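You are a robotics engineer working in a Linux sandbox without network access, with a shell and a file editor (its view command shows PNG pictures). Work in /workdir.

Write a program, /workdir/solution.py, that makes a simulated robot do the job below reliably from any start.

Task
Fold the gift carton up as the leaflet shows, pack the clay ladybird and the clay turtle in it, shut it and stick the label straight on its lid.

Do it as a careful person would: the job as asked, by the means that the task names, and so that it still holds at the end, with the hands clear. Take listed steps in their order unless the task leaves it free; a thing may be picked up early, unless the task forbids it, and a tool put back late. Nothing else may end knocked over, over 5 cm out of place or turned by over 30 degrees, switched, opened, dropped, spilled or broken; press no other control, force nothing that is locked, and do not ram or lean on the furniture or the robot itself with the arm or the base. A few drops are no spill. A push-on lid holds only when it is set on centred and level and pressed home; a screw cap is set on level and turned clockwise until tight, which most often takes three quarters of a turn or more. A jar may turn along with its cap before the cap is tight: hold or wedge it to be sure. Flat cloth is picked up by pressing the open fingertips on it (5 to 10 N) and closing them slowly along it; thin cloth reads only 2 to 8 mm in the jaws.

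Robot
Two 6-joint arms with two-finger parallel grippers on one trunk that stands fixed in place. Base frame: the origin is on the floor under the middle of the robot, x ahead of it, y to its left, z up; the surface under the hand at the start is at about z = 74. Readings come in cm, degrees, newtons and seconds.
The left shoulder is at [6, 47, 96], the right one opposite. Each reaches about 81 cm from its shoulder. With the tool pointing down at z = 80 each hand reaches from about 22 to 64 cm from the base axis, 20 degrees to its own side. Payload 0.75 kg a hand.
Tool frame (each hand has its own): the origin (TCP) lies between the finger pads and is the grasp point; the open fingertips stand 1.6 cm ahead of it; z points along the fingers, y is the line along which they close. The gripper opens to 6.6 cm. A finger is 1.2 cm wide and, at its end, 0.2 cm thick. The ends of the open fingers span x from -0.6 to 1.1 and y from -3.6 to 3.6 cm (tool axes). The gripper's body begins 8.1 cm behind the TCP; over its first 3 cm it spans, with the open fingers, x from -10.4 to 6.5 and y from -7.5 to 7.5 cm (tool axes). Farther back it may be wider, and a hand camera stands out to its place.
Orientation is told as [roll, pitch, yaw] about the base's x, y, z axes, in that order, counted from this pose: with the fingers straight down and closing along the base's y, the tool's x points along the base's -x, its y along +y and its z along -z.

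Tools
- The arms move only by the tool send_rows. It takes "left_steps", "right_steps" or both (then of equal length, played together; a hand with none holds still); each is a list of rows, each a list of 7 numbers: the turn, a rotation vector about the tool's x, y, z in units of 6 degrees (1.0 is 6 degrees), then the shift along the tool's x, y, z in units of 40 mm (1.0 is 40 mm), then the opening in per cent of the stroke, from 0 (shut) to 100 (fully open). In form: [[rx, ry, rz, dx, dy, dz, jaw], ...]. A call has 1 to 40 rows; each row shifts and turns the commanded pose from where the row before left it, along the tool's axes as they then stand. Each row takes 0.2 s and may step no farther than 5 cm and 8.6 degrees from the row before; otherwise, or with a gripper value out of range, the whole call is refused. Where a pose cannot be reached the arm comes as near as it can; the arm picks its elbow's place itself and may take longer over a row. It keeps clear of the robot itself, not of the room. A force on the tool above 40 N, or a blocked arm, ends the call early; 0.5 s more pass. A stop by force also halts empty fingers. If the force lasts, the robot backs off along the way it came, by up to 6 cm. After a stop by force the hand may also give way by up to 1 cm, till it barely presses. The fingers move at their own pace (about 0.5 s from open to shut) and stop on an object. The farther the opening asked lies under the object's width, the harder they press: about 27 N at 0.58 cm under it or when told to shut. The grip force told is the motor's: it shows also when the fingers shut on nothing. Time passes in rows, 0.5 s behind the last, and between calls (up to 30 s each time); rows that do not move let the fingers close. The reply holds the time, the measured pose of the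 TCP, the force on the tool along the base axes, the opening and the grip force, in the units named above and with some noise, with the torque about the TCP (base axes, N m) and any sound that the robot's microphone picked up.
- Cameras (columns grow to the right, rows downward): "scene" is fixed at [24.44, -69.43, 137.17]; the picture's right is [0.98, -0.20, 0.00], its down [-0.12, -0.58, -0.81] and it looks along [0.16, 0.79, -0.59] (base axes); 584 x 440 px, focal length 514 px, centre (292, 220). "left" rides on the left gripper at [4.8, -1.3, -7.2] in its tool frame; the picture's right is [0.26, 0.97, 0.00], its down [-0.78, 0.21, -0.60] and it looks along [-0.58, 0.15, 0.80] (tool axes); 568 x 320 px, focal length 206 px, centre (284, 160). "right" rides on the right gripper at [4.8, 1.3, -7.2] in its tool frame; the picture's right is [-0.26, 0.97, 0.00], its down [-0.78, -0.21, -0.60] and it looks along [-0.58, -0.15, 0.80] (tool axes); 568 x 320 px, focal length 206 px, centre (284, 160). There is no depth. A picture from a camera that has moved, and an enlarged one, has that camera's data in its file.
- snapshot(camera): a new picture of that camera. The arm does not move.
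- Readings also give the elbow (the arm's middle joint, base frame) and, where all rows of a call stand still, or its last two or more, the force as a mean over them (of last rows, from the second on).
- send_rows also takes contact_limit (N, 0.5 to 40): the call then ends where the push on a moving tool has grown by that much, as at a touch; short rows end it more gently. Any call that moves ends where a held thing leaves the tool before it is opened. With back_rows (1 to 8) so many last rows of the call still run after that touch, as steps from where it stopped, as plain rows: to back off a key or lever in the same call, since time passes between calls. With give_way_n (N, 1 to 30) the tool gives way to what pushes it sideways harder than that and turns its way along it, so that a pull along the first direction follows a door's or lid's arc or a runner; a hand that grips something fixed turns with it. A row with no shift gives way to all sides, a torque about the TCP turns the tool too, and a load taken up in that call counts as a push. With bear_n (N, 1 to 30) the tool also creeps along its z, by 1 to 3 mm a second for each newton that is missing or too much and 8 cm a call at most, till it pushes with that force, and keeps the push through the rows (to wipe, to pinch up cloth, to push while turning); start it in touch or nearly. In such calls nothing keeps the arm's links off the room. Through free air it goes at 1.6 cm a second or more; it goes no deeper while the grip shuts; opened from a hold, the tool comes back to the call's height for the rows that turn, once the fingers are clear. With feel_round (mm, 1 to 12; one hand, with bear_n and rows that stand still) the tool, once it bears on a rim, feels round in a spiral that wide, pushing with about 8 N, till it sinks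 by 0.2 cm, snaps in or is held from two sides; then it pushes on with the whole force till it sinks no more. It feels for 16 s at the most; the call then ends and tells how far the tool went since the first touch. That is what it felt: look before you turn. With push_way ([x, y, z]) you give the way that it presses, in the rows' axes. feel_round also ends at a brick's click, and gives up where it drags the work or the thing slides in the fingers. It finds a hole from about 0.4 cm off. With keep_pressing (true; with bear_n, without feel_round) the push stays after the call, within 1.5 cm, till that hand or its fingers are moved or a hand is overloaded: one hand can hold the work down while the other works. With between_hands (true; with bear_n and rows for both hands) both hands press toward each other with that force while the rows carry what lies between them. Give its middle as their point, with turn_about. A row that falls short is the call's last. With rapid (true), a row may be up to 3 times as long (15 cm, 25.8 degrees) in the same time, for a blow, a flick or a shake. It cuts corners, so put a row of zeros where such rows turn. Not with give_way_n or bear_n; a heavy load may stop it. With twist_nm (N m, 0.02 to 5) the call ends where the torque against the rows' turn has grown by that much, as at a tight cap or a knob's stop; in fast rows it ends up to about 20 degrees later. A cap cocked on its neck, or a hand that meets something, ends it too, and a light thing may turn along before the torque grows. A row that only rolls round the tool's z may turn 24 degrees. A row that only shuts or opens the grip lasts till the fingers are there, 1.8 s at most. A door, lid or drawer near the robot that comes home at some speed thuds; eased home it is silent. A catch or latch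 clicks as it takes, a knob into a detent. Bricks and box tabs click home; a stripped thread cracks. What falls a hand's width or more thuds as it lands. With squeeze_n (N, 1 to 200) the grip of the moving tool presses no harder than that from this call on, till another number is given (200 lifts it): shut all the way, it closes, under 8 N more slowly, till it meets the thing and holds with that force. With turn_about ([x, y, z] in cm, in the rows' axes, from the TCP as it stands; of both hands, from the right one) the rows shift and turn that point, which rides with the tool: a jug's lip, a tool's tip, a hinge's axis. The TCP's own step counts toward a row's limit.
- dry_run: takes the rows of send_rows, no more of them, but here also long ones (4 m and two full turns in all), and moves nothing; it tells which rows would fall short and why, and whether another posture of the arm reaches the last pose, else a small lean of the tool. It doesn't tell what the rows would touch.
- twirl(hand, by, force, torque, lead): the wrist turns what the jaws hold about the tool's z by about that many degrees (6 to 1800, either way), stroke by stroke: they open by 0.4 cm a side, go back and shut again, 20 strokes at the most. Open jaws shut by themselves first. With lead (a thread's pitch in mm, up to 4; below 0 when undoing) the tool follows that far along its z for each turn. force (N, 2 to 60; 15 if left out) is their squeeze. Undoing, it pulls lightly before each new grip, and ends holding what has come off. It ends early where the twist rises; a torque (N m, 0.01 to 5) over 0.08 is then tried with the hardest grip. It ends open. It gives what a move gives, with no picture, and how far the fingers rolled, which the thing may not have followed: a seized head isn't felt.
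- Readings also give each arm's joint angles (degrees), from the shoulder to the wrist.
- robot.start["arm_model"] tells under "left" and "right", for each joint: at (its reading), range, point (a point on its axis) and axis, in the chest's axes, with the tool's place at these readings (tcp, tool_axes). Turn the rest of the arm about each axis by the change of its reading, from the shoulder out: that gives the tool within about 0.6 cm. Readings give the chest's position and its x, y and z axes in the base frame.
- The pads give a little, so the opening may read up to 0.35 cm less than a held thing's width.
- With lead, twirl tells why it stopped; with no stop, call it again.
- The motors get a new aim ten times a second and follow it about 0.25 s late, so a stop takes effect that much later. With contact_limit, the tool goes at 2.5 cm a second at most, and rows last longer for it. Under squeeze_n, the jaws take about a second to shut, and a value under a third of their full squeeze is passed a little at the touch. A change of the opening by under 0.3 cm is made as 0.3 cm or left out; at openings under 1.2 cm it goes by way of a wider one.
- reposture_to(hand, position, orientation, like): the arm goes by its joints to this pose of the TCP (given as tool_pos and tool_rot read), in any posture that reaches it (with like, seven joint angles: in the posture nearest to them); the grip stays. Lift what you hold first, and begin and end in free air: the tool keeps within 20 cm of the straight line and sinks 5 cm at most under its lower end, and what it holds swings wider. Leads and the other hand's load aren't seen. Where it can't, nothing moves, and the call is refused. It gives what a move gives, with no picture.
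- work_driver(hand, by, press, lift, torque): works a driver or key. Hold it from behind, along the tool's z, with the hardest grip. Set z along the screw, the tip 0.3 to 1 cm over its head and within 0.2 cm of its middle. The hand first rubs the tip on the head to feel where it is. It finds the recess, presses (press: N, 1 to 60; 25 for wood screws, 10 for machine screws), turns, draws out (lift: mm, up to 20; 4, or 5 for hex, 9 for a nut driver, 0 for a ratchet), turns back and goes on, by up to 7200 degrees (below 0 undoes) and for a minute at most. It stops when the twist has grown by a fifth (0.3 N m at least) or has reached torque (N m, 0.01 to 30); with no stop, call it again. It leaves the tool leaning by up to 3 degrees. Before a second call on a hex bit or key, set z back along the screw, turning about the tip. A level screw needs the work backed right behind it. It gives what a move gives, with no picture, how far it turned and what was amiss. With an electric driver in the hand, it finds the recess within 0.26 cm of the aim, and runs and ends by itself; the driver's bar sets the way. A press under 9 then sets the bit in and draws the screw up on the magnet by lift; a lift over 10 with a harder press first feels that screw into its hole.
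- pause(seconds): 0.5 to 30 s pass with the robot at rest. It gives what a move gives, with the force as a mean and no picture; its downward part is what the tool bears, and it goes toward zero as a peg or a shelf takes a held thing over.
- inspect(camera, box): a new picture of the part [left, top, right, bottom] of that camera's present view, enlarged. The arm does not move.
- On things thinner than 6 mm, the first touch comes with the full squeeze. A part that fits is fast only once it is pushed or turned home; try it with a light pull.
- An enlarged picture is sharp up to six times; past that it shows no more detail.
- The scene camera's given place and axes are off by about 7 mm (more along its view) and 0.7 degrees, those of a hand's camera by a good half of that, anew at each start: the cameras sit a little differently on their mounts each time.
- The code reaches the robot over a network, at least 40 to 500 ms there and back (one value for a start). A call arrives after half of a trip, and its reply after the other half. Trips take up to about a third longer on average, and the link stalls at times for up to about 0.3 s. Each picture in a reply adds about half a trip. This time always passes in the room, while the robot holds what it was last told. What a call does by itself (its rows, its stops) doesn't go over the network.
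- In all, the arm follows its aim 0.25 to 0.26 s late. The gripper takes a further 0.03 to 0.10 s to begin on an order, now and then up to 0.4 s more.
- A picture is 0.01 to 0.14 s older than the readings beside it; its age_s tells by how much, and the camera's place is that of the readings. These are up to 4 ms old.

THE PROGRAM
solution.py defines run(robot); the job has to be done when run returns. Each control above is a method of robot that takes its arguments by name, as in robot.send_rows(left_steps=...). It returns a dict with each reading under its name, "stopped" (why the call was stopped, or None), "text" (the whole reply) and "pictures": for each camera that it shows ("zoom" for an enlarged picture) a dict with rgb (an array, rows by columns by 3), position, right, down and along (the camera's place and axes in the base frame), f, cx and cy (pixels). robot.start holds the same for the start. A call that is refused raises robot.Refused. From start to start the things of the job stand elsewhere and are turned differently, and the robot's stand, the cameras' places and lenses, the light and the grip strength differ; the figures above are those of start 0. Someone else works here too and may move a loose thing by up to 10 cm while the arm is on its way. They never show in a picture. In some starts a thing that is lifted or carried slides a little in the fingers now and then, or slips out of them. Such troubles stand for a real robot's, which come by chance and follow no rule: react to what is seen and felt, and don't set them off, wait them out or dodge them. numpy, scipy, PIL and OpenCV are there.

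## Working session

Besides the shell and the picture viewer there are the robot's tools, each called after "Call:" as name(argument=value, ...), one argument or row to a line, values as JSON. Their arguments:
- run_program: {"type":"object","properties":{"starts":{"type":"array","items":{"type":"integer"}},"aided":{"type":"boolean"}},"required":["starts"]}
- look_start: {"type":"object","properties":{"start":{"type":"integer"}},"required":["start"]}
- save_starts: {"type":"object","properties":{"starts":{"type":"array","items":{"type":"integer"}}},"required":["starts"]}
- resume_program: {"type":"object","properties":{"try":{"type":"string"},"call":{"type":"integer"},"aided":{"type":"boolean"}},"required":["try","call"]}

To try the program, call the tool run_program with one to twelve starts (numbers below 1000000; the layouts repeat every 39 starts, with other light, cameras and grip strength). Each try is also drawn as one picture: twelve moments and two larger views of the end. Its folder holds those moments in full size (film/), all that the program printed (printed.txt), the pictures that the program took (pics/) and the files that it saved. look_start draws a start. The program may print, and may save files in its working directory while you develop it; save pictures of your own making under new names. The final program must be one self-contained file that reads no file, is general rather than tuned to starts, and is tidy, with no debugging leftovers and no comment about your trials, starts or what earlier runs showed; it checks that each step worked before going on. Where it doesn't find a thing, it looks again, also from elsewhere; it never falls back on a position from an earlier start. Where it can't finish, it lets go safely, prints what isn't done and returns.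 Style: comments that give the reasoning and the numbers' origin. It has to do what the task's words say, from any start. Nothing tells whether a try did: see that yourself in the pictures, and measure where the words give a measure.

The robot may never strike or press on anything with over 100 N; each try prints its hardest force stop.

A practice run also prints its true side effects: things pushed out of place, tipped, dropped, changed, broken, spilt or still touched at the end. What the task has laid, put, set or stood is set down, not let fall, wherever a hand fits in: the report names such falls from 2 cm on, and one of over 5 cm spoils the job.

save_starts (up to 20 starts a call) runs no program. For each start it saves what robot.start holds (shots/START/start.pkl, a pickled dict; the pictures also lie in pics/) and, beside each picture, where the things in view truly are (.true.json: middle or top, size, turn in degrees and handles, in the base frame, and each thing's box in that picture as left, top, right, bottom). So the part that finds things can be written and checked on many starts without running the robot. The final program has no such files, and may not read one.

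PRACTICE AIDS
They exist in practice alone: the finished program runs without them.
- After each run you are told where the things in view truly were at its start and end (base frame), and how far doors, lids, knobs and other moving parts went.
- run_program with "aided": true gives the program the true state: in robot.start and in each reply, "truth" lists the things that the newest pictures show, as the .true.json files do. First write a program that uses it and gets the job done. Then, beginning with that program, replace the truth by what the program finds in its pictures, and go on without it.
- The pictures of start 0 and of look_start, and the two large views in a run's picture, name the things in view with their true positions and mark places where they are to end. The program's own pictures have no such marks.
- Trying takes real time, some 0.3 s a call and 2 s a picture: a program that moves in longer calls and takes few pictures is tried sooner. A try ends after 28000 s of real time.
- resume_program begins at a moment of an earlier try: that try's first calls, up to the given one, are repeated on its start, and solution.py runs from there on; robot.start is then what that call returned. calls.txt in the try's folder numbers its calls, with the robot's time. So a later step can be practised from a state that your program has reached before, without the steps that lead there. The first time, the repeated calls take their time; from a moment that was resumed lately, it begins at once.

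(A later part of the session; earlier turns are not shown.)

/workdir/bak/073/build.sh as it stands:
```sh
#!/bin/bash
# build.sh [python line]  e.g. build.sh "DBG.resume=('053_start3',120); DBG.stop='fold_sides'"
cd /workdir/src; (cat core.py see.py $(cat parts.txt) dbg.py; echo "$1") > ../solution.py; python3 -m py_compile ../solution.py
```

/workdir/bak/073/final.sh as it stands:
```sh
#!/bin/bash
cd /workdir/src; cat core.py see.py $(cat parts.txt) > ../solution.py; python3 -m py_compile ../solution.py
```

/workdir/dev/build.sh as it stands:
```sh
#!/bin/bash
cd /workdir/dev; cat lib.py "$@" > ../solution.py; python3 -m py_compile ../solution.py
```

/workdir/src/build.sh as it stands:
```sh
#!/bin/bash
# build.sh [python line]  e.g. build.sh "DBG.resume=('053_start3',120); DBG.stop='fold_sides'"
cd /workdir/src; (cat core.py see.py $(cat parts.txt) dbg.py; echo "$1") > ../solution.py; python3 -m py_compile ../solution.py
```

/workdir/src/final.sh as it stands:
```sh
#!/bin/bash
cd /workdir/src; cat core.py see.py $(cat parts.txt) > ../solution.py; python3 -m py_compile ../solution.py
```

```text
truly, at the start (base frame, cm): gift carton middle [33.3, 1.5, 74.7], turned -91.0 degrees; clay ladybird middle [50.2, 31.4, 75.5], turned 91.0 degrees; gift carton inside top [33.7, 1.5, 74.9], turned -91.0 degrees; clay turtle middle [44.6, 20.6, 75.5], turned 161.0 degrees; label middle [43.6, -30.6, 82.1], turned -91.0 degrees; gift carton right outer wall middle [33.2, -9.8, 74.7], turned to 0.0 degrees (shut 90.0, open 0.0); gift carton right wall top middle [33.2, -13.0, 74.7], turned to -0.0 degrees (shut 90.0, open 0.0); gift carton right back ear middle [40.9, -8.6, 74.7], turned to 0.0 degrees (shut 90.0, open 0.0); gift carton right inner wall middle [33.2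, -16.2, 74.7], turned to -0.0 degrees (shut 90.0, open 0.0); gift carton back wall middle [41.2, 1.5, 74.7], turned to -0.0 degrees (shut 90.0, open 0.0); blue craft board middle [40.8, 1.5, 74.3], turned -91.0 degrees; gift carton front wall middle [25.5, 1.6, 74.7], turned to 0.0 degrees (shut 90.0, open 0.0); gift carton right lid wing middle [48.8, -7.9, 74.7], turned to 0.0 degrees (shut 90.0, open 0.0); gift carton left inner wall middle [33.5, 19.3, 74.7], turned to -0.0 degrees (shut 90.0, open 0.0); gift carton lid middle [48.9, 1.4, 74.7], turned to -0.0 degrees (shut 90.0, open 0.0); gift carton left wall top middle [33.5, 16.1, 74.7], turned to -0.0 degrees (shut 90.0, open 0.0)
truly, at the end (base frame, cm): gift carton inside top [37.9, 5.6, 74.9], turned -79.0 degrees; label middle [37.9, 3.7, 80.6], turned -80.0 degrees; gift carton lid middle [37.6, 5.5, 80.4], turned to 91.5 degrees (shut 90.0, open 0.0); gift carton left wall top middle [36.0, 13.4, 80.6], turned to 93.8 degrees (shut 90.0, open 0.0); gift carton right wall top middle [39.1, -2.3, 80.6], turned to 94.0 degrees (shut 90.0, open 0.0); gift carton back wall middle [42.3, 6.5, 77.7], turned to 91.3 degrees (shut 90.0, open 0.0); gift carton right lid wing middle [39.0, -1.1, 78.3], turned to 100.7 degrees (shut 90.0, open 0.0); gift carton tuck flap middle [33.0, 4.6, 77.6], turned to 88.1 degrees (shut 90.0, open 0.0); gift carton front wall middle [32.7, 4.6, 77.7], turned to 89.1 degrees (shut 90.0, open 0.0); gift carton left inner wall middle [36.0, 13.0, 77.7], turned to 85.4 degrees (shut 90.0, open 0.0); gift carton right inner wall middle [39.0, -2.0, 77.7], turned to 85.3 degrees (shut 90.0, open 0.0); gift carton left outer wall middle [35.9, 13.7, 77.7], turned to 89.5 degrees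 (shut 90.0, open 0.0); gift carton right outer wall middle [39.2, -2.7, 77.7], turned to 89.6 degrees (shut 90.0, open 0.0); blue craft board middle [40.8, 1.5, 74.3], turned -91.0 degrees; label feeder middle [48.1, -30.6, 78.3], turned -91.0 degrees; leaflet middle [74.7, 7.4, 87.3], turned -89.0 degrees
truly, parts that move: gift carton right outer wall turns from 90 (shut) to 0 (open) degrees: 0 at the start, -4.9 to 90.4 on the way, 89.6 at the end; gift carton right wall top turns from 90 (shut) to 0 (open) degrees: -0 at the start, -0 to 95.4 on the way, 94 at the end; gift carton right back ear turns from 90 (shut) to 0 (open) degrees: 0 at the start, -0.9 to 172 on the way, 90 at the end; gift carton right inner wall turns from 90 (shut) to 0 (open) degrees: -0 at the start, -0 to 110.3 on the way, 85.3 at the end; gift carton back wall turns from 90 (shut) to 0 (open) degrees: -0 at the start, -0 to 135.9 on the way, 91.3 at the end; gift carton front wall turns from 90 (shut) to 0 (open) degrees: 0 at the start, 0 to 140.2 on the way, 89.1 at the end; gift carton right lid wing turns from 90 (shut) to 0 (open) degrees: 0 at the start, -2.9 to 172 on the way, 100.7 at the end; gift carton left inner wall turns from 90 (shut) to 0 (open) degrees: -0 at the start, -0.4 to 108.8 on the way, 85.4 at the end
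Done.

start 85: the program ran to its end; ended at 907 s after 359 calls; force stops 0; side effects: none; picture: runs/073_start85/film.png
truly, at the start (base frame, cm): gift carton middle [34.0, -2.0, 74.7], turned -90.0 degrees; clay ladybird middle [55.7, 30.5, 75.5], turned -11.0 degrees; gift carton inside top [34.4, -2.0, 74.9], turned -90.0 degrees; clay turtle middle [42.9, 20.2, 75.5], turned 55.0 degrees; label middle [44.5, -34.0, 82.1], turned -90.0 degrees; gift carton right wall top middle [34.0, -16.6, 74.7], turned to -0.0 degrees (shut 90.0, open 0.0); gift carton right outer wall middle [34.0, -13.3, 74.7], turned to 0.0 degrees (shut 90.0, open 0.0); gift carton right inner wall middle [34.0, -19.8, 74.7], turned to -0.0 degrees (shut 90.0, open 0.0); gift carton right front ear middle [26.3, -12.1, 74.7], turned to -0.0 degrees (shut 90.0, open 0.0); gift carton right back ear middle [41.7, -12.1, 74.7], turned to 0.0 degrees (shut 90.0, open 0.0); gift carton left wall top middle [34.0, 12.6, 74.7], turned to -0.0 degrees (shut 90.0, open 0.0); gift carton left inner wall middle [34.0, 15.8, 74.7], turned to -0.0 degrees (shut 90.0, open 0.0); gift carton left outer wall middle [34.0, 9.3, 74.7], turned to 0.0 degrees (shut 90.0, open 0.0); gift carton left front ear middle [26.3, 8.1, 74.7], turned to -0.0 degrees (shut 90.0, open 0.0); gift carton front wall middle [26.2, -2.0, 74.7], turned to 0.0 degrees (shut 90.0, open 0.0); gift carton left back ear middle [41.7, 8.1, 74.7], turned to 0.0 degrees (shut 90.0, open 0.0)
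truly, at the end (base frame, cm): gift carton inside top [39.0, 5.8, 74.9], turned -78.0 degrees; label middle [38.9, 3.8, 80.6], turned -79.0 degrees; gift carton lid middle [38.6, 5.7, 80.4], turned to 91.5 degrees (shut 90.0, open 0.0); gift carton left wall top middle [37.0, 13.6, 80.6], turned to 94.1 degrees (shut 90.0, open 0.0); gift carton right wall top middle [40.2, -2.1, 80.6], turned to 94.1 degrees (shut 90.0, open 0.0); gift carton back wall middle [43.3, 6.7, 77.7], turned to 91.3 degrees (shut 90.0, open 0.0); gift carton right lid wing middle [40.1, -0.9, 78.3], turned to 100.6 degrees (shut 90.0, open 0.0); gift carton tuck flap middle [34.1, 4.8, 77.6], turned to 88.1 degrees (shut 90.0, open 0.0); gift carton front wall middle [33.8, 4.7, 77.7], turned to 89.2 degrees (shut 90.0, open 0.0); gift carton left inner wall middle [37.0, 13.2, 77.7], turned to 85.2 degrees (shut 90.0, open 0.0); gift carton right inner wall middle [40.2, -1.8, 77.7], turned to 85.2 degrees (shut 90.0, open 0.0); gift carton left outer wall middle [36.9, 13.9, 77.7], turned to 89.6 degrees (shut 90.0, open 0.0); gift carton right outer wall middle [40.3, -2.5, 77.7], turned to 89.6 degrees (shut 90.0, open 0.0); blue craft board middle [41.4, -1.9, 74.3], turned -90.0 degrees; label feeder middle [49.1, -34.0, 78.3], turned -90.0 degrees; leaflet middle [76.6, 2.4, 87.3], turned -91.0 degrees
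truly, parts that move: gift carton right wall top turns from 90 (shut) to 0 (open) degrees: -0 at the start, -0 to 95.5 on the way, 94.1 at the end; gift carton right outer wall turns from 90 (shut) to 0 (open) degrees: 0 at the start, -5 to 91.3 on the way, 89.6 at the end; gift carton right inner wall turns from 90 (shut) to 0 (open) degrees: -0 at the start, -0 to 110 on the way, 85.2 at the end; gift carton right front ear turns from 90 (shut) to 0 (open) degrees: -0 at the start, -1.3 to 172 on the way, 89.4 at the end; gift carton right back ear turns from 90 (shut) to 0 (open) degrees: 0 at the start, -3 to 172 on the way, 89.4 at the end; gift carton left wall top turns from 90 (shut) to 0 (open) degrees: -0 at the start, -0.6 to 98 on the way, 94.1 at the end; gift carton left inner wall turns from 90 (shut) to 0 (open) degrees: -0 at the start, -0.3 to 108.9 on the way, 85.2 at the end; gift carton left outer wall turns from 90 (shut) to 0 (open) degrees: 0 at the start, -2.6 to 90.5 on the way, 89.6 at the end
Done.

start 86: the program ran to its end; ended at 951 s after 389 calls; force stops 0; side effects: none; picture: runs/073_start86/film.png
truly, at the start (base frame, cm): gift carton middle [33.7, 5.8, 74.7], turned -90.0 degrees; clay ladybird middle [53.0, 28.3, 75.5], turned 159.0 degrees; gift carton inside top [34.1, 5.8, 74.9], turned -90.0 degrees; clay turtle middle [42.0, 32.2, 75.5], turned -28.0 degrees; label middle [44.3, -26.2, 82.1], turned -90.0 degrees; gift carton right front ear middle [26.0, -4.4, 74.7], turned to -0.0 degrees (shut 90.0, open 0.0); gift carton left inner wall middle [33.6, 23.6, 74.7], turned to -0.0 degrees (shut 90.0, open 0.0); gift carton right outer wall middle [33.7, -5.5, 74.7], turned to 0.0 degrees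 (shut 90.0, open 0.0); gift carton right wall top middle [33.7, -8.8, 74.7], turned to -0.0 degrees (shut 90.0, open 0.0); gift carton left wall top middle [33.6, 20.4, 74.7], turned to -0.0 degrees (shut 90.0, open 0.0); gift carton front wall middle [25.8, 5.8, 74.7], turned to 0.0 degrees (shut 90.0, open 0.0); gift carton right inner wall middle [33.7, -12.0, 74.7], turned to -0.0 degrees (shut 90.0, open 0.0); gift carton left back ear middle [41.3, 15.9, 74.7], turned to 0.0 degrees (shut 90.0, open 0.0); gift carton left outer wall middle [33.6, 17.1, 74.7], turned to 0.0 degrees (shut 90.0, open 0.0); gift carton right back ear middle [41.4, -4.3, 74.7], turned to 0.0 degrees (shut 90.0, open 0.0); gift carton left lid wing middle [49.2, 15.2, 74.7], turned to 0.0 degrees (shut 90.0, open 0.0)
truly, at the end (base frame, cm): gift carton inside top [39.5, 8.1, 74.9], turned -78.0 degrees; label middle [39.6, 5.8, 80.6], turned -78.0 degrees; gift carton lid middle [39.1, 8.0, 80.4], turned to 91.5 degrees (shut 90.0, open 0.0); gift carton left wall top middle [37.4, 15.8, 80.6], turned to 94.0 degrees (shut 90.0, open 0.0); gift carton right wall top middle [40.8, 0.2, 80.6], turned to 94.1 degrees (shut 90.0, open 0.0); gift carton back wall middle [43.8, 9.0, 77.7], turned to 91.2 degrees (shut 90.0, open 0.0); gift carton right lid wing middle [40.7, 1.4, 78.3], turned to 100.6 degrees (shut 90.0, open 0.0); gift carton tuck flap middle [34.6, 7.0, 77.6], turned to 88.1 degrees (shut 90.0, open 0.0); gift carton front wall middle [34.3, 6.9, 77.7], turned to 89.2 degrees (shut 90.0, open 0.0); gift carton left inner wall middle [37.5, 15.5, 77.7], turned to 85.3 degrees (shut 90.0, open 0.0); gift carton left outer wall middle [37.3, 16.2, 77.7], turned to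 89.6 degrees (shut 90.0, open 0.0); gift carton right inner wall middle [40.7, 0.5, 77.7], turned to 85.2 degrees (shut 90.0, open 0.0); gift carton right outer wall middle [40.9, -0.2, 77.7], turned to 89.6 degrees (shut 90.0, open 0.0); blue craft board middle [41.1, 5.8, 74.3], turned -90.0 degrees; label feeder middle [48.8, -26.2, 78.3], turned -90.0 degrees; leaflet middle [76.1, 1.8, 87.3], turned -89.0 degrees
truly, parts that move: gift carton right front ear turns from 90 (shut) to 0 (open) degrees: -0 at the start, -1.3 to 172 on the way, 89.4 at the end; gift carton left inner wall turns from 90 (shut) to 0 (open) degrees: -0 at the start, -0.5 to 109.6 on the way, 85.3 at the end; gift carton right outer wall turns from 90 (shut) to 0 (open) degrees: 0 at the start, -5.1 to 90.4 on the way, 89.6 at the end; gift carton right wall top turns from 90 (shut) to 0 (open) degrees: -0 at the start, -0 to 95.6 on the way, 94.1 at the end; gift carton left wall top turns from 90 (shut) to 0 (open) degrees: -0 at the start, -0.8 to 98.8 on the way, 94 at the end; gift carton front wall turns from 90 (shut) to 0 (open) degrees: 0 at the start, 0 to 141.3 on the way, 89.2 at the end; gift carton right inner wall turns from 90 (shut) to 0 (open) degrees: -0 at the start, -0 to 110.1 on the way, 85.2 at the end; gift carton left back ear turns from 90 (shut) to 0 (open) degrees: 0 at the start, -1.1 to 172 on the way, 89.5 at the end
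Done.

start 87: the program ran to its end; ended at 918 s after 375 calls; force stops 0; side effects: none; picture: runs/073_start87/film.png
truly, at the start (base frame, cm): gift carton middle [28.0, 5.9, 74.7], turned -90.0 degrees; clay ladybird middle [40.9, 27.2, 75.5], turned 63.0 degrees; gift carton inside top [28.4, 5.9, 74.9], turned -90.0 degrees; clay turtle middle [37.1, 37.2, 75.5], turned 150.0 degrees; label middle [38.7, -26.1, 82.1], turned -90.0 degrees; gift carton right back ear middle [35.8, -4.2, 74.7], turned to 0.0 degrees (shut 90.0, open 0.0); gift carton right outer wall middle [28.1, -5.4, 74.7], turned to 0.0 degrees (shut 90.0, open 0.0); gift carton right wall top middle [28.1, -8.7, 74.7], turned to -0.0 degrees (shut 90.0, open 0.0); gift carton right inner wall middle [28.1, -11.9, 74.7], turned to -0.0 degrees (shut 90.0, open 0.0); gift carton right lid wing middle [43.6, -3.4, 74.7], turned to 0.0 degrees (shut 90.0, open 0.0); gift carton back wall middle [35.9, 5.9, 74.7], turned to -0.0 degrees (shut 90.0, open 0.0); blue craft board middle [35.5, 5.9, 74.3], turned -90.0 degrees; gift carton right front ear middle [20.4, -4.3, 74.7], turned to -0.0 degrees (shut 90.0, open 0.0); gift carton lid middle [43.6, 5.9, 74.7], turned to -0.0 degrees (shut 90.0, open 0.0); gift carton front wall middle [20.2, 5.8, 74.7], turned to 0.0 degrees (shut 90.0, open 0.0); label feeder middle [43.2, -26.1, 78.3], turned -90.0 degrees
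truly, at the end (base frame, cm): gift carton inside top [38.2, 7.9, 74.9], turned -81.0 degrees; label middle [38.2, 5.8, 80.6], turned -82.0 degrees; gift carton lid middle [37.9, 7.8, 80.4], turned to 91.5 degrees (shut 90.0, open 0.0); gift carton left wall top middle [36.6, 15.8, 80.6], turned to 93.7 degrees (shut 90.0, open 0.0); gift carton right wall top middle [39.1, -0.1, 80.6], turned to 93.8 degrees (shut 90.0, open 0.0); gift carton back wall middle [42.6, 8.6, 77.7], turned to 91.3 degrees (shut 90.0, open 0.0); gift carton left lid wing middle [36.9, 14.6, 78.3], turned to 100.7 degrees (shut 90.0, open 0.0); gift carton right lid wing middle [39.0, 1.1, 78.3], turned to 100.3 degrees (shut 90.0, open 0.0); gift carton tuck flap middle [33.2, 7.1, 77.6], turned to 88.1 degrees (shut 90.0, open 0.0); gift carton front wall middle [32.9, 7.1, 77.7], turned to 89.1 degrees (shut 90.0, open 0.0); gift carton left inner wall middle [36.7, 15.4, 77.7], turned to 85.6 degrees (shut 90.0, open 0.0); gift carton right inner wall middle [39.0, 0.3, 77.7], turned to 85.4 degrees (shut 90.0, open 0.0); gift carton left outer wall middle [36.6, 16.1, 77.7], turned to 89.6 degrees (shut 90.0, open 0.0); gift carton right outer wall middle [39.1, -0.4, 77.7], turned to 89.6 degrees (shut 90.0, open 0.0); blue craft board middle [35.4, 6.0, 74.3], turned -90.0 degrees; label feeder middle [43.2, -26.0, 78.3], turned -90.0 degrees
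truly, parts that move: gift carton right back ear turns from 90 (shut) to 0 (open) degrees: 0 at the start, -3.3 to 172 on the way, 89.8 at the end; gift carton right outer wall turns from 90 (shut) to 0 (open) degrees: 0 at the start, -4.9 to 90.4 on the way, 89.6 at the end; gift carton right wall top turns from 90 (shut) to 0 (open) degrees: -0 at the start, -0 to 95.4 on the way, 93.8 at the end; gift carton right inner wall turns from 90 (shut) to 0 (open) degrees: -0 at the start, -0 to 110 on the way, 85.4 at the end; gift carton right lid wing turns from 90 (shut) to 0 (open) degrees: 0 at the start, -2.3 to 172 on the way, 100.3 at the end; gift carton back wall turns from 90 (shut) to 0 (open) degrees: -0 at the start, -0 to 137.2 on the way, 91.3 at the end; gift carton right front ear turns from 90 (shut) to 0 (open) degrees: -0 at the start, -1.2 to 172 on the way, 89.8 at the end; gift carton lid turns from 90 (shut) to 0 (open) degrees: -0 at the start, -8.2 to 91.5 on the way, 91.5 at the end
Done.

start 88: the program ran to its end; ended at 999 s after 386 calls; force stops 0; side effects: none; picture: runs/073_start88/film.png
truly, at the start (base frame, cm): gift carton middle [28.4, 1.7, 74.7], turned -90.0 degrees; clay ladybird middle [43.5, 30.1, 75.5], turned 177.0 degrees; gift carton inside top [28.8, 1.7, 74.9], turned -90.0 degrees; clay turtle middle [35.8, 29.7, 75.5], turned 96.0 degrees; label middle [39.2, -30.3, 82.1], turned -90.0 degrees; gift carton right back ear middle [36.2, -8.4, 74.7], turned to 0.0 degrees (shut 90.0, open 0.0); gift carton right outer wall middle [28.5, -9.6, 74.7], turned to 0.0 degrees (shut 90.0, open 0.0); gift carton right wall top middle [28.5, -12.9, 74.7], turned to -0.0 degrees (shut 90.0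, open 0.0); gift carton right inner wall middle [28.6, -16.1, 74.7], turned to -0.0 degrees (shut 90.0, open 0.0); gift carton right lid wing middle [44.0, -7.6, 74.7], turned to 0.0 degrees (shut 90.0, open 0.0); gift carton back wall middle [36.3, 1.7, 74.7], turned to -0.0 degrees (shut 90.0, open 0.0); gift carton right front ear middle [20.8, -8.5, 74.7], turned to -0.0 degrees (shut 90.0, open 0.0); blue craft board middle [35.9, 1.7, 74.3], turned -90.0 degrees; gift carton lid middle [44.0, 1.8, 74.7], turned to -0.0 degrees (shut 90.0, open 0.0); gift carton front wall middle [20.6, 1.6, 74.7], turned to 0.0 degrees (shut 90.0, open 0.0); label feeder middle [43.8, -30.2, 78.3], turned -90.0 degrees
truly, at the end (base frame, cm): gift carton inside top [38.6, 5.6, 74.9], turned -82.0 degrees; label middle [38.7, 3.6, 80.6], turned -83.0 degrees; gift carton lid middle [38.2, 5.5, 80.4], turned to 91.5 degrees (shut 90.0, open 0.0); gift carton right wall top middle [39.3, -2.4, 80.6], turned to 93.7 degrees (shut 90.0, open 0.0); gift carton left wall top middle [37.1, 13.5, 80.6], turned to 93.9 degrees (shut 90.0, open 0.0); gift carton back wall middle [43.0, 6.2, 77.7], turned to 91.3 degrees (shut 90.0, open 0.0); gift carton right lid wing middle [39.3, -1.2, 78.3], turned to 100.9 degrees (shut 90.0, open 0.0); gift carton tuck flap middle [33.6, 4.9, 77.6], turned to 88.1 degrees (shut 90.0, open 0.0); gift carton front wall middle [33.3, 4.9, 77.7], turned to 89.1 degrees (shut 90.0, open 0.0); gift carton right inner wall middle [39.3, -2.0, 77.7], turned to 85.6 degrees (shut 90.0, open 0.0); gift carton left inner wall middle [37.2, 13.1, 77.7], turned to 85.3 degrees (shut 90.0, open 0.0); gift carton right outer wall middle [39.4, -2.7, 77.7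], turned to 89.6 degrees (shut 90.0, open 0.0); gift carton left outer wall middle [37.1, 13.8, 77.7], turned to 89.5 degrees (shut 90.0, open 0.0); blue craft board middle [35.9, 1.8, 74.3], turned -90.0 degrees; label feeder middle [43.7, -30.2, 78.3], turned -90.0 degrees; leaflet middle [70.9, 0.5, 87.3], turned -89.0 degrees
truly, parts that move: gift carton right back ear turns from 90 (shut) to 0 (open) degrees: 0 at the start, -1.9 to 172 on the way, 89.6 at the end; gift carton right outer wall turns from 90 (shut) to 0 (open) degrees: 0 at the start, -5 to 91 on the way, 89.6 at the end; gift carton right wall top turns from 90 (shut) to 0 (open) degrees: -0 at the start, -0 to 95.7 on the way, 93.7 at the end; gift carton right inner wall turns from 90 (shut) to 0 (open) degrees: -0 at the start, -0 to 110.2 on the way, 85.6 at the end; gift carton right lid wing turns from 90 (shut) to 0 (open) degrees: 0 at the start, -2.6 to 172 on the way, 100.9 at the end; gift carton back wall turns from 90 (shut) to 0 (open) degrees: -0 at the start, -0 to 136.3 on the way, 91.3 at the end; gift carton right front ear turns from 90 (shut) to 0 (open) degrees: -0 at the start, -1.2 to 172 on the way, 89.6 at the end; gift carton lid turns from 90 (shut) to 0 (open) degrees: -0 at the start, -11.6 to 91.5 on the way, 91.5 at the end
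Done.

start 89: the program ran to its end; ended at 941 s after 381 calls; force stops 0; side effects: none; picture: runs/073_start89/film.png
truly, at the start (base frame, cm): gift carton middle [33.4, -6.1, 74.7], turned -90.0 degrees; clay ladybird middle [36.0, 19.1, 75.5], turned 61.0 degrees; gift carton inside top [33.8, -6.1, 74.9], turned -90.0 degrees; clay turtle middle [37.2, 31.2, 75.5], turned -62.0 degrees; label middle [43.7, -38.2, 82.1], turned -90.0 degrees; gift carton left inner wall middle [33.6, 11.7, 74.7], turned to -0.0 degrees (shut 90.0, open 0.0); gift carton left wall top middle [33.5, 8.5, 74.7], turned to -0.0 degrees (shut 90.0, open 0.0); gift carton left outer wall middle [33.5, 5.2, 74.7], turned to 0.0 degrees (shut 90.0, open 0.0); gift carton left back ear middle [41.2, 4.0, 74.7], turned to 0.0 degrees (shut 90.0, open 0.0); gift carton left lid wing middle [49.0, 3.1, 74.7], turned to 0.0 degrees (shut 90.0, open 0.0); gift carton left front ear middle [25.8, 4.1, 74.7], turned to -0.0 degrees (shut 90.0, open 0.0); gift carton front wall middle [25.6, -6.0, 74.7], turned to 0.0 degrees (shut 90.0, open 0.0); gift carton right front ear middle [25.6, -16.2, 74.7], turned to -0.0 degrees (shut 90.0, open 0.0); gift carton right outer wall middle [33.3, -17.4, 74.7], turned to 0.0 degrees (shut 90.0, open 0.0); gift carton right wall top middle [33.3, -20.7, 74.7], turned to -0.0 degrees (shut 90.0, open 0.0); gift carton back wall middle [41.3, -6.2, 74.7], turned to -0.0 degrees (shut 90.0, open 0.0)
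truly, at the end (base frame, cm): gift carton inside top [39.8, 5.4, 74.9], turned -80.0 degrees; label middle [39.6, 3.4, 80.6], turned -80.0 degrees; gift carton lid middle [39.4, 5.4, 80.4], turned to 91.5 degrees (shut 90.0, open 0.0); gift carton left wall top middle [37.9, 13.2, 80.6], turned to 94.3 degrees (shut 90.0, open 0.0); gift carton right wall top middle [40.8, -2.5, 80.6], turned to 94.0 degrees (shut 90.0, open 0.0); gift carton back wall middle [44.1, 6.2, 77.7], turned to 91.3 degrees (shut 90.0, open 0.0); gift carton right lid wing middle [40.7, -1.3, 78.3], turned to 101.0 degrees (shut 90.0, open 0.0); gift carton tuck flap middle [34.8, 4.5, 77.6], turned to 88.1 degrees (shut 90.0, open 0.0); gift carton front wall middle [34.5, 4.5, 77.7], turned to 89.2 degrees (shut 90.0, open 0.0); gift carton left inner wall middle [38.0, 12.9, 77.7], turned to 85.0 degrees (shut 90.0, open 0.0); gift carton right inner wall middle [40.7, -2.2, 77.7], turned to 85.3 degrees (shut 90.0, open 0.0); gift carton right outer wall middle [40.8, -2.9, 77.7], turned to 89.6 degrees (shut 90.0, open 0.0); blue craft board middle [40.8, -6.1, 74.3], turned -90.0 degrees; label feeder middle [48.2, -38.2, 78.3], turned -90.0 degrees; leaflet middle [74.9, -5.9, 87.3], turned -88.0 degrees
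truly, parts that move: gift carton left inner wall turns from 90 (shut) to 0 (open) degrees: -0 at the start, -0.4 to 108.3 on the way, 85 at the end; gift carton left wall top turns from 90 (shut) to 0 (open) degrees: -0 at the start, -0.7 to 98.8 on the way, 94.3 at the end; gift carton left outer wall turns from 90 (shut) to 0 (open) degrees: 0 at the start, -2.9 to 90.6 on the way, 89.6 at the end; gift carton left back ear turns from 90 (shut) to 0 (open) degrees: 0 at the start, -1.4 to 172 on the way, 89.4 at the end; gift carton left lid wing turns from 90 (shut) to 0 (open) degrees: 0 at the start, -3.8 to 172 on the way, 100.8 at the end; gift carton left front ear turns from 90 (shut) to 0 (open) degrees: -0 at the start, -6.7 to 172 on the way, 89.4 at the end; gift carton front wall turns from 90 (shut) to 0 (open) degrees: 0 at the start, 0 to 139.6 on the way, 89.2 at the end; gift carton right front ear turns from 90 (shut) to 0 (open) degrees: -0 at the start, -1.3 to 172 on the way, 90 at the end
Done.
```

```bash
cd /workdir; cmp solution.py runs/073_start78/solution.py && echo same; ls runs/073_start78 runs/073_start78/film; ls runs/073_start78/pics | tail -50 | tr '\n' ' '; for s in 78 81 79; do echo; echo == $s; grep -n -v "send_rows$\|snapshot\|pause" runs/073_start$s/calls.txt | cut -d: -f2 | tr '\n' ';'; done; grep "STEP" runs/072_start40/log.txt | cut -c1-60
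```

```text
same
runs/073_start78:
calls.txt
film
film.png
pics
printed.txt
solution.py

runs/073_start78/film:
00_0s.png
01_34s.png
02_79s.png
03_103s.png
04_151s.png
05_203s.png
06_290s.png
07_368s.png
08_520s.png
09_642s.png
10_841s.png
11_931s.png
280_right.json 280_right.png 282_left.json 282_left.png 284_left.json 284_left.png 297_left.json 297_left.png 300_left.json 300_left.png 301_right.json 301_right.png 303_right.json 303_right.png 334_left.json 334_left.png 335_right.json 335_right.png 337_left.json 337_left.png 362_left.json 362_left.png 363_right.json 363_right.png 367_right.json 367_right.png 370_right.json 370_right.png 372_right.json 372_right.png 374_right.json 374_right.png 383_left.json 383_left.png 384_right.json 384_right.png 386_right.json 386_right.png 388_right.json 388_right.png 398_left.json 398_left.png 402_left.json 402_left.png 423_left.json 423_left.png 424_right.json 424_right.png 426_left.json 426_left.png 
== 78
1 0.8 s reposture_to;2 1.6 s reposture_to;50 99.4 s reposture_to;71 147.9 s reposture_to;84 214.7 s reposture_to;85 216.1 s reposture_to;93 233.4 s reposture_to;107 271.4 s reposture_to;108 272.2 s reposture_to;115 295.4 s reposture_to;123 312.6 s reposture_to;143 372.6 s reposture_to;273 675.7 s reposture_to;286 720.9 s reposture_to;297 744.9 s reposture_to;312 792.4 s reposture_to;342 841.3 s reposture_to;371 922.9 s reposture_to;
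== 81
1 0.9 s reposture_to;2 2.1 s reposture_to;37 89.9 s reposture_to;59 147.8 s reposture_to;72 218.8 s reposture_to;73 220.4 s reposture_to;81 240.8 s reposture_to;95 284.6 s reposture_to;96 286.0 s reposture_to;103 311.5 s reposture_to;111 331.8 s reposture_to;131 400.0 s reposture_to;180 550.7 s reposture_to;181 551.8 s reposture_to;251 742.1 s reposture_to;264 791.1 s reposture_to;275 818.8 s reposture_to;290 870.3 s reposture_to;308 905.8 s reposture_to;309 906.9 s reposture_to;323 935.0 s reposture_to;351 1024.9 s reposture_to;
== 79
1 0.8 s reposture_to;2 1.7 s reposture_to;39 83.6 s reposture_to;60 135.2 s reposture_to;73 203.7 s reposture_to;74 205.2 s reposture_to;82 222.9 s reposture_to;104 290.0 s reposture_to;112 308.2 s reposture_to;134 373.0 s reposture_to;251 668.7 s reposture_to;264 715.3 s reposture_to;276 741.8 s reposture_to;291 788.4 s reposture_to;320 839.4 s reposture_to;348 920.2 s reposture_to;0 == STEP take_stock t=0 04:25:32
32 == STEP clear_the_way ladybird t=68 04:26:50
32 == STEP clear_the_way turtle t=68 04:26:50
32 == STEP fold_walls t=68 04:26:50
75 == STEP fold_ears left t=201 04:30:30
98 == STEP fold_ears right t=270 04:32:25
126 == STEP fold_side right t=348 04:34:26
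163 == STEP fold_side left t=440 04:36:37
198 == STEP pack ladybird t=524 04:39:06
215 == STEP pack turtle t=560 04:39:43
234 == STEP bend_flaps left t=598 04:40:16
266 == STEP bend_flaps right t=695 04:43:33
292 == STEP shut_lid t=768 04:45:49
312 == STEP stick_label t=797 04:46:30
341 == STEP check_label t=874 04:48:17
```

View /workdir/runs/073_start81/film.png

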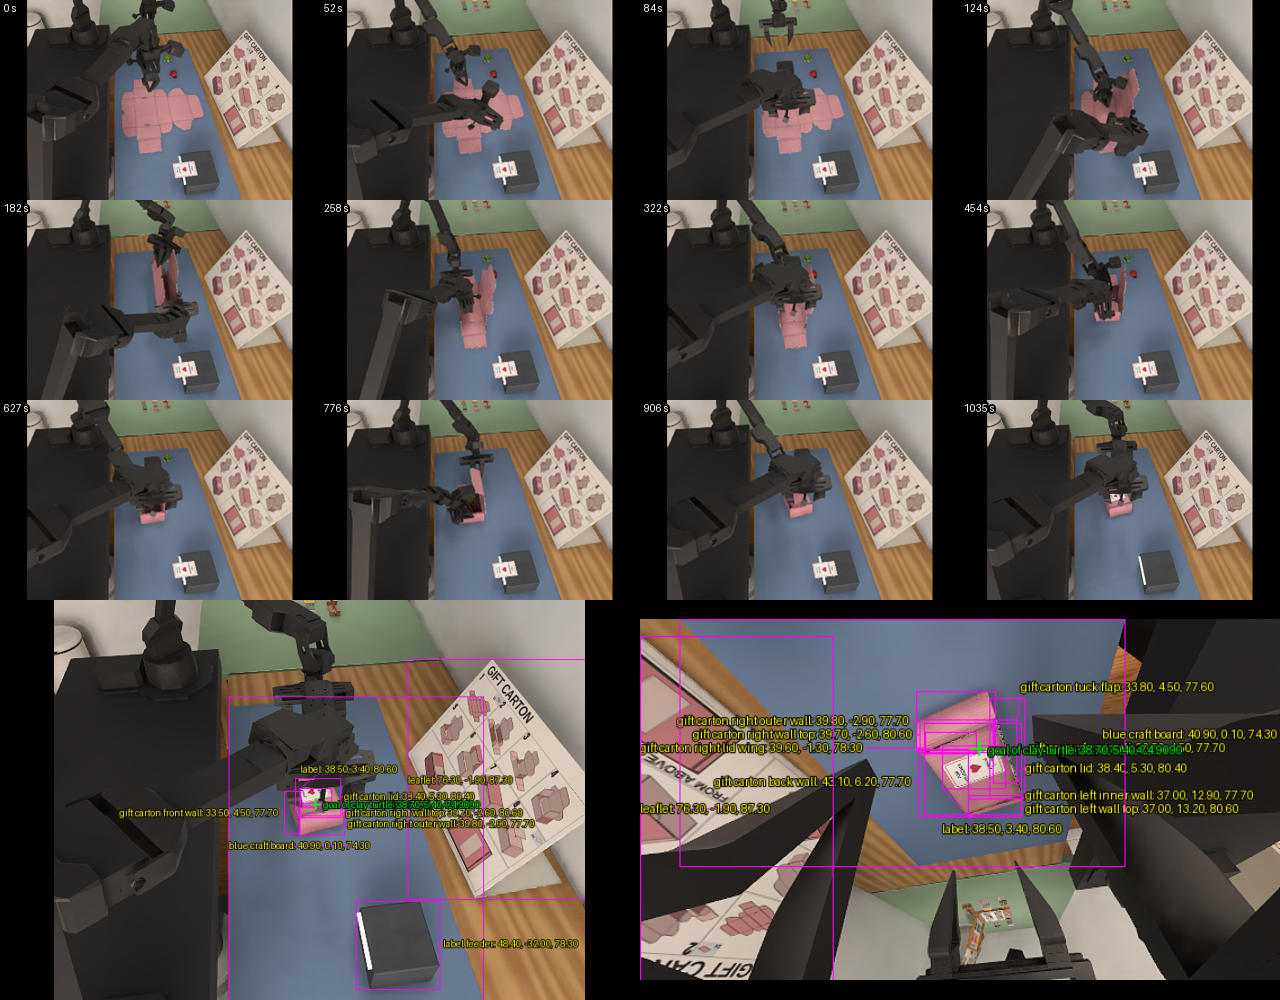

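```bash
cd /workdir; cat > dev/proof.py <<'E'
# proof.py RUN : open box before shutting + finished lid, per start
import sys,glob,re,cv2,numpy as np
T=[]
for R in sorted(glob.glob('/workdir/runs/%s_start*'%sys.argv[1]),key=lambda r:int(r.split('start')[1])):
    P=sorted(glob.glob(R+'/pics/*.png')); k=''.join(p.split('_')[-1][0] for p in P)
    i=k.rfind('lrrrrr')
    a,b=cv2.imread(P[i])[0:200,170:400],cv2.imread(P[-1])[0:200,170:400]
    t=np.hstack([a,b]); cv2.putText(t,R.split('start')[1],(3,16),0,.6,(0,255,255),2); T.append(t)
while len(T)%3: T.append(T[0]*0)
cv2.imwrite('/workdir/dev/proof_%s.png'%sys.argv[1],np.vstack([np.hstack(T[i:i+3]) for i in range(0,len(T),3)]))
E
python3 dev/proof.py 073; sed -n 100,112p runs/073_start78/calls.txt | tr '\n' ';'; echo; sed -n 88,100p runs/073_start81/calls.txt | tr '\n' ';'
```

```text
100 254.8 s send_rows;101 258.0 s send_rows;102 260.2 s send_rows;103 262.0 s send_rows;104 266.6 s send_rows;105 269.9 s send_rows;106 270.6 s send_rows;107 271.4 s reposture_to;108 272.2 s reposture_to;109 275.9 s pause;110 279.0 s send_rows;111 282.2 s send_rows;112 286.0 s send_rows;
88 265.3 s send_rows;89 268.9 s send_rows;90 271.6 s send_rows;91 273.7 s send_rows;92 278.6 s send_rows;93 282.2 s send_rows;94 283.4 s send_rows;95 284.6 s reposture_to;96 286.0 s reposture_to;97 290.0 s pause;98 293.1 s send_rows;99 296.6 s send_rows;100 301.0 s send_rows;
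```

View /workdir/dev/proof_073.png

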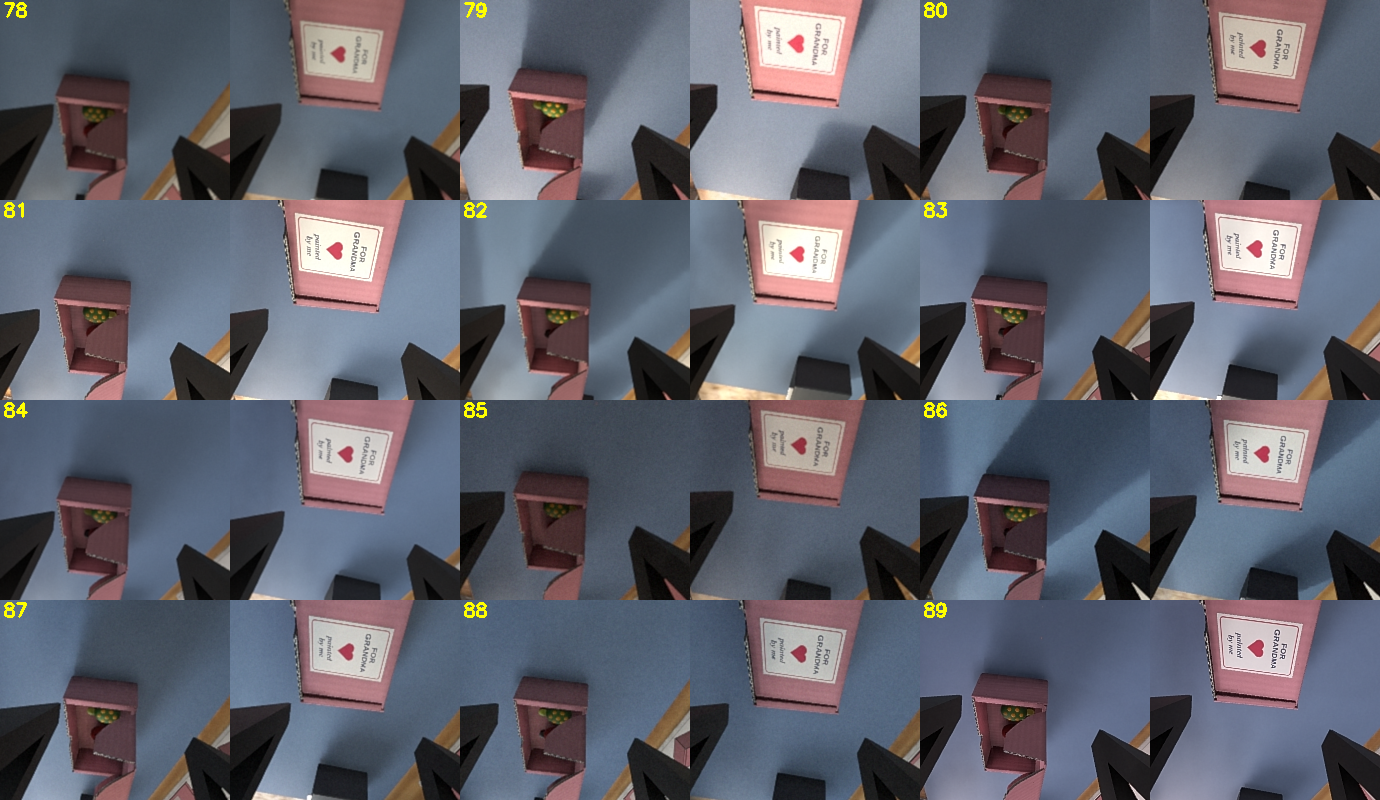

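```bash
cd /workdir; cat > dev/proof.py <<'E'
# proof.py RUN : open box after packing + finished lid, per start
import sys,glob,re,cv2,numpy as np
T=[]
for R in sorted(glob.glob('/workdir/runs/%s_start*'%sys.argv[1]),key=lambda r:int(r.split('start')[1])):
    P=sorted(glob.glob(R+'/pics/*.png')); k=''.join(p.split('_')[-1][0] for p in P)
    i=k.rfind('lrrlrllrrrrr')
    a,b=cv2.imread(P[i])[60:185,205:345],cv2.imread(P[-1])[0:150,190:360]
    a=cv2.resize((255*(a/a.max())**.6).astype(np.uint8),(168,150))
    t=np.hstack([a,b]); cv2.putText(t,R.split('start')[1],(3,16),0,.6,(0,255,255),2); T.append(t)
while len(T)%3: T.append(T[0]*0)
cv2.imwrite('/workdir/dev/packed_%s.png'%sys.argv[1],np.vstack([np.hstack(T[i:i+3]) for i in range(0,len(T),3)]))
E
python3 dev/proof.py 073; grep "STEP fold_ears" runs/072_start57/log.txt
cd src; ./build.sh "
DBG.resume=('072_start57',$(grep 'STEP fold_ears left' ../runs/072_start57/log.txt | cut -d' ' -f1)); DBG.stop='fold_side right'
_st=Dbg.state
def _state(s,H,hs): _st(s,H,hs); s.log('   F',*[h[0]+'['+_f(H.reply[h+'_ft_force'])+']' for h in HANDS])
Dbg.state=_state"; tail -5 ../solution.py
```

```text
79 == STEP fold_ears left t=211 04:30:55
102 == STEP fold_ears right t=282 04:32:41

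DBG.resume=('072_start57',79); DBG.stop='fold_side right'
_st=Dbg.state
def _state(s,H,hs): _st(s,H,hs); s.log('   F',*[h[0]+'['+_f(H.reply[h+'_ft_force'])+']' for h in HANDS])
Dbg.state=_state
```

View /workdir/dev/packed_073.png

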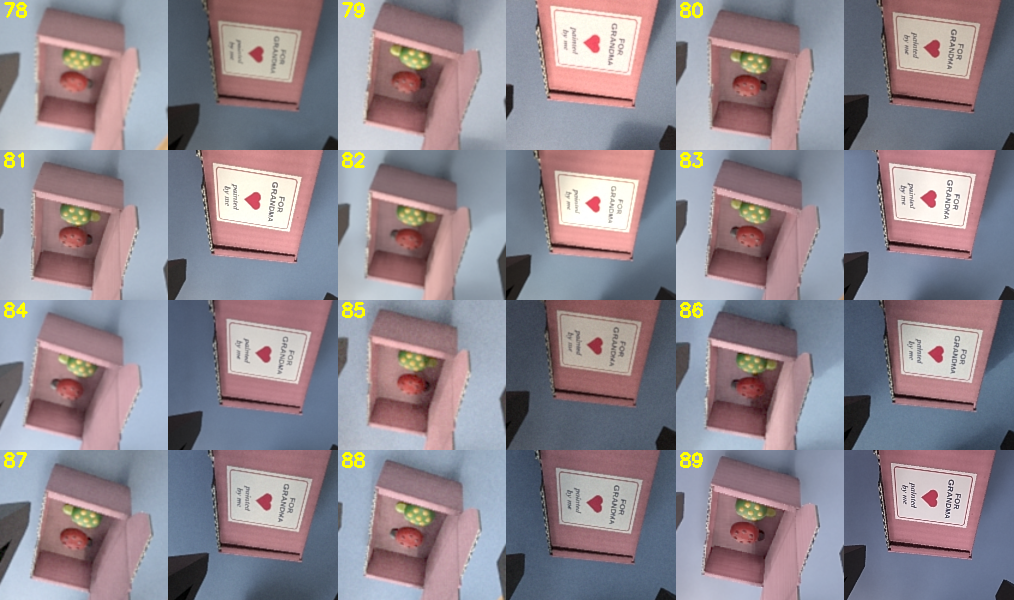

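Call:
resume_program(
  try="072_start57",
  call=79,
  aided=true,
)

```text
start 57: the program ran to its end; ended at 371 s after 55 calls; force stops 0; side effects: none; picture: runs/074_start57/film.png
truly, at the start (base frame, cm): gift carton middle [38.9, -0.4, 74.7], turned -90.0 degrees; clay ladybird middle [48.5, 20.2, 75.5], turned 30.0 degrees; gift carton inside top [39.3, -0.4, 74.9], turned -90.0 degrees; clay turtle middle [52.1, 38.0, 75.5], turned 23.0 degrees; label middle [49.6, -32.4, 82.1], turned -90.0 degrees; gift carton left inner wall middle [38.9, 17.4, 74.7], turned to -0.0 degrees (shut 90.0, open 0.0); gift carton left wall top middle [38.9, 14.2, 74.7], turned to -0.0 degrees (shut 90.0, open 0.0); gift carton left outer wall middle [38.9, 10.9, 74.7], turned to 0.0 degrees (shut 90.0, open 0.0); gift carton left back ear middle [46.6, 9.7, 74.7], turned to 0.0 degrees (shut 90.0, open 0.0); gift carton left front ear middle [31.2, 9.7, 74.7], turned to -0.0 degrees (shut 90.0, open 0.0); gift carton left lid wing middle [54.4, 9.0, 74.7], turned to 0.0 degrees (shut 90.0, open 0.0); gift carton right front ear middle [31.3, -10.6, 74.7], turned to -0.0 degrees (shut 90.0, open 0.0); gift carton front wall middle [31.1, -0.4, 74.7], turned to 0.0 degrees (shut 90.0, open 0.0); gift carton right outer wall middle [39.0, -11.7, 74.7], turned to 0.0 degrees (shut 90.0, open 0.0); gift carton right wall top middle [39.0, -15.0, 74.7], turned to -0.0 degrees (shut 90.0, open 0.0); gift carton back wall middle [46.8, -0.4, 74.7], turned to -0.0 degrees (shut 90.0, open 0.0)
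truly, at the end (base frame, cm): gift carton middle [35.5, 1.2, 74.7], turned -89.0 degrees; clay ladybird middle [48.5, 20.2, 75.5], turned 30.0 degrees; gift carton inside top [35.9, 1.2, 74.9], turned -89.0 degrees; clay turtle middle [52.0, 38.0, 75.5], turned 23.0 degrees; label middle [49.6, -32.4, 82.1], turned -90.0 degrees; gift carton right lid wing middle [42.7, -8.0, 85.2], turned to 1.0 degrees (shut 90.0, open 0.0); gift carton tuck flap middle [44.1, 1.3, 92.3], turned to -0.0 degrees (shut 90.0, open 0.0); gift carton left lid wing middle [42.4, 10.6, 85.2], turned to 1.1 degrees (shut 90.0, open 0.0); gift carton right inner wall middle [35.8, -16.6, 74.8], turned to -0.0 degrees (shut 90.0, open 0.0); gift carton right back ear middle [39.0, -6.3, 77.9], turned to 101.1 degrees (shut 90.0, open 0.0); gift carton lid middle [42.6, 1.3, 85.2], turned to -0.5 degrees (shut 90.0, open 0.0); gift carton right wall top middle [35.7, -13.4, 74.8], turned to 0.0 degrees (shut 90.0, open 0.0); gift carton right front ear middle [32.5, -6.4, 77.8], turned to 101.4 degrees (shut 90.0, open 0.0); gift carton right outer wall middle [35.7, -10.1, 74.8], turned to 0.6 degrees (shut 90.0, open 0.0); label feeder middle [54.1, -32.4, 78.3], turned -90.0 degrees; gift carton left front ear middle [32.3, 8.8, 77.8], turned to 101.3 degrees (shut 90.0, open 0.0)
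truly, parts that move: gift carton left inner wall turns from 90 (shut) to 0 (open) degrees: -0 at the start, -0 to -0 on the way, 0 at the end; gift carton left wall top turns from 90 (shut) to 0 (open) degrees: -0 at the start, -0 to -0 on the way, 0 at the end; gift carton left outer wall turns from 90 (shut) to 0 (open) degrees: 0 at the start, -1.3 to 0.1 on the way, 0.1 at the end; gift carton left back ear turns from 90 (shut) to 0 (open) degrees: 0 at the start, -1.4 to 172 on the way, 101.4 at the end; gift carton left front ear turns from 90 (shut) to 0 (open) degrees: -0 at the start, -8.9 to 172 on the way, 101.3 at the end; gift carton left lid wing turns from 90 (shut) to 0 (open) degrees: 0 at the start, -5.9 to 1.1 on the way, 1.1 at the end; gift carton right front ear turns from 90 (shut) to 0 (open) degrees: -0 at the start, -1.3 to 172 on the way, 101.4 at the end; gift carton front wall turns from 90 (shut) to 0 (open) degrees: 0 at the start, 0 to 140.8 on the way, 83.3 at the end
Stopped: debug stop. Not done: fold the right side wall, fold the left side wall, pack the ladybird, pack the turtle, bend the tuck flap and the left wing, bend the right wing, shut the lid, stick the label on, see that the label is straight.
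```

```bash
cd /workdir; src/final.sh; cmp solution.py runs/073_start78/solution.py && echo "final restored"; R=$(ls -d runs/* | tail -1); echo $R; awk '/  F /{sub(/^[0-9]+ +F/,""); printf "%s\n",$0; next}{printf "%s",substr($0,1,95)}' $R/log.txt | sed -n 3,22p | cut -c1-190
```

```text
final restored
runs/074_start57
84 press_floor+4 r[-0.1 1.3 0.1|-0.1 -0.2 -0.3|g0.00]  l[1.9 -2.9 -2.5] r[1.4 1.0 19.3]
86 fold_ear+14 l[14.3 23.7 35.3|0.1 0.0 0.2|g0.00]  l[8.5 -7.0 2.2] r[1.1 1.1 21.2]
88 fold_ear+14 l[-7.3 13.8 9.6|0.3 0.1 0.0|g0.00]  l[0.0 -0.5 3.3] r[3.7 4.4 21.3]
89 fold_ear+15 l[-7.6 12.7 4.6|-0.0 0.1 -0.1|g0.00]  l[-3.5 3.9 4.4] r[3.0 3.9 21.7]
90 fold_ear+16 l[-4.8 8.3 2.7|0.2 0.1 -0.1|g5.52] fw=84 lfe=90 l[6.0 -3.2 -9.2] r[3.7 4.1 21.5]
91 fold_ear+17 l[-4.9 5.6 2.3|0.0 -0.0 -0.1|g0.92] fw=88 lfe=166 l[5.7 -3.3 -2.8] r[2.8 3.2 21.1]
92 crease_flat+2 l[-5.0 5.6 2.3|-0.0 -0.0 -0.1|g0.53] lfe=172 l[0.9 -3.3 -1.9] r[2.3 3.5 21.1]
94 fold_ear+20 l[-3.8 7.0 2.3|-0.4 -0.3 -0.1|g3.15] lfe=114 l[5.0 -6.1 -9.0] r[2.9 2.7 22.3]
95 fold_ear+21 l[-4.8 11.3 8.2|-0.1 -0.1 -0.1|g4.92] fw=84 lfe=101 l[5.4 -4.5 -6.8] r[2.7 3.5 22.2]
96 fold_ear+14 l[7.6 13.8 9.6|-0.0 0.0 0.1|g0.00]  l[-4.4 2.5 2.8] r[1.7 3.2 22.3]
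97 fold_ear+15 l[7.6 12.6 4.6|-0.0 -0.0 -0.1|g0.00]  l[-6.8 2.9 4.5] r[2.5 2.3 22.3]
98 fold_ear+16 l[5.3 8.4 2.7|0.2 0.2 -0.3|g5.52] bw=80 lbe=88 l[-7.4 5.5 4.4] r[1.1 3.2 22.1]
99 fold_ear+17 l[4.9 5.7 2.1|-0.2 0.1 -0.3|g0.92] lbe=169 l[-7.7 5.4 4.8] r[2.0 2.7 21.5]
100 crease_flat+2 l[4.8 5.6 2.1|-0.2 0.0 -0.3|g0.57] bw=85 lbe=172 llw=-3 l[-4.7 5.4 7.2] r[1.4 2.0 21.8]
102 fold_ear+20 l[3.5 7.2 2.4|0.0 -0.1 -0.0|g3.38] lbe=109 llw=1 l[7.4 -5.2 -9.8] r[1.6 1.5 22.2]
103 fold_ear+21 l[4.8 11.3 8.3|-0.1 -0.2 -0.1|g4.88] bw=79 lbe=101 l[8.8 -5.1 -8.0] r[2.1 3.0 22.8]
104 let_go+9 r[-0.4 -5.5 15.0|0.1 0.0 0.1|g0.00]  l[6.3 -4.3 -6.6] r[7.8 10.6 -2.4]
105 let_go+9 l[4.7 19.3 22.5|-0.1 -0.2 -0.1|g6.58]  l[1.2 -0.6 -6.2] r[6.1 9.1 -3.9]
105 == STEP fold_ears right t=285 06:10:30106 survey+4 l[11.8 16.1 42.0|0.0 -0.2 -0.1|g6.58]  l[10.4 -4.0 0.1] r[5.0 7.9 -3.9]
108 survey+4 l[-0.1 18.4 21.6|-0.1 -0.0 -0.1|g6.58] r[0.1 -18.4 21.7|0.1 -0.0 -0.0|g6.55]  l[-6.5 5.9 -1.9] r[6.9 7.3 -1.7]
```

```bash
cd /workdir; cmp solution.py runs/073_start78/solution.py && echo "final in place"
```

```text
final in place
```

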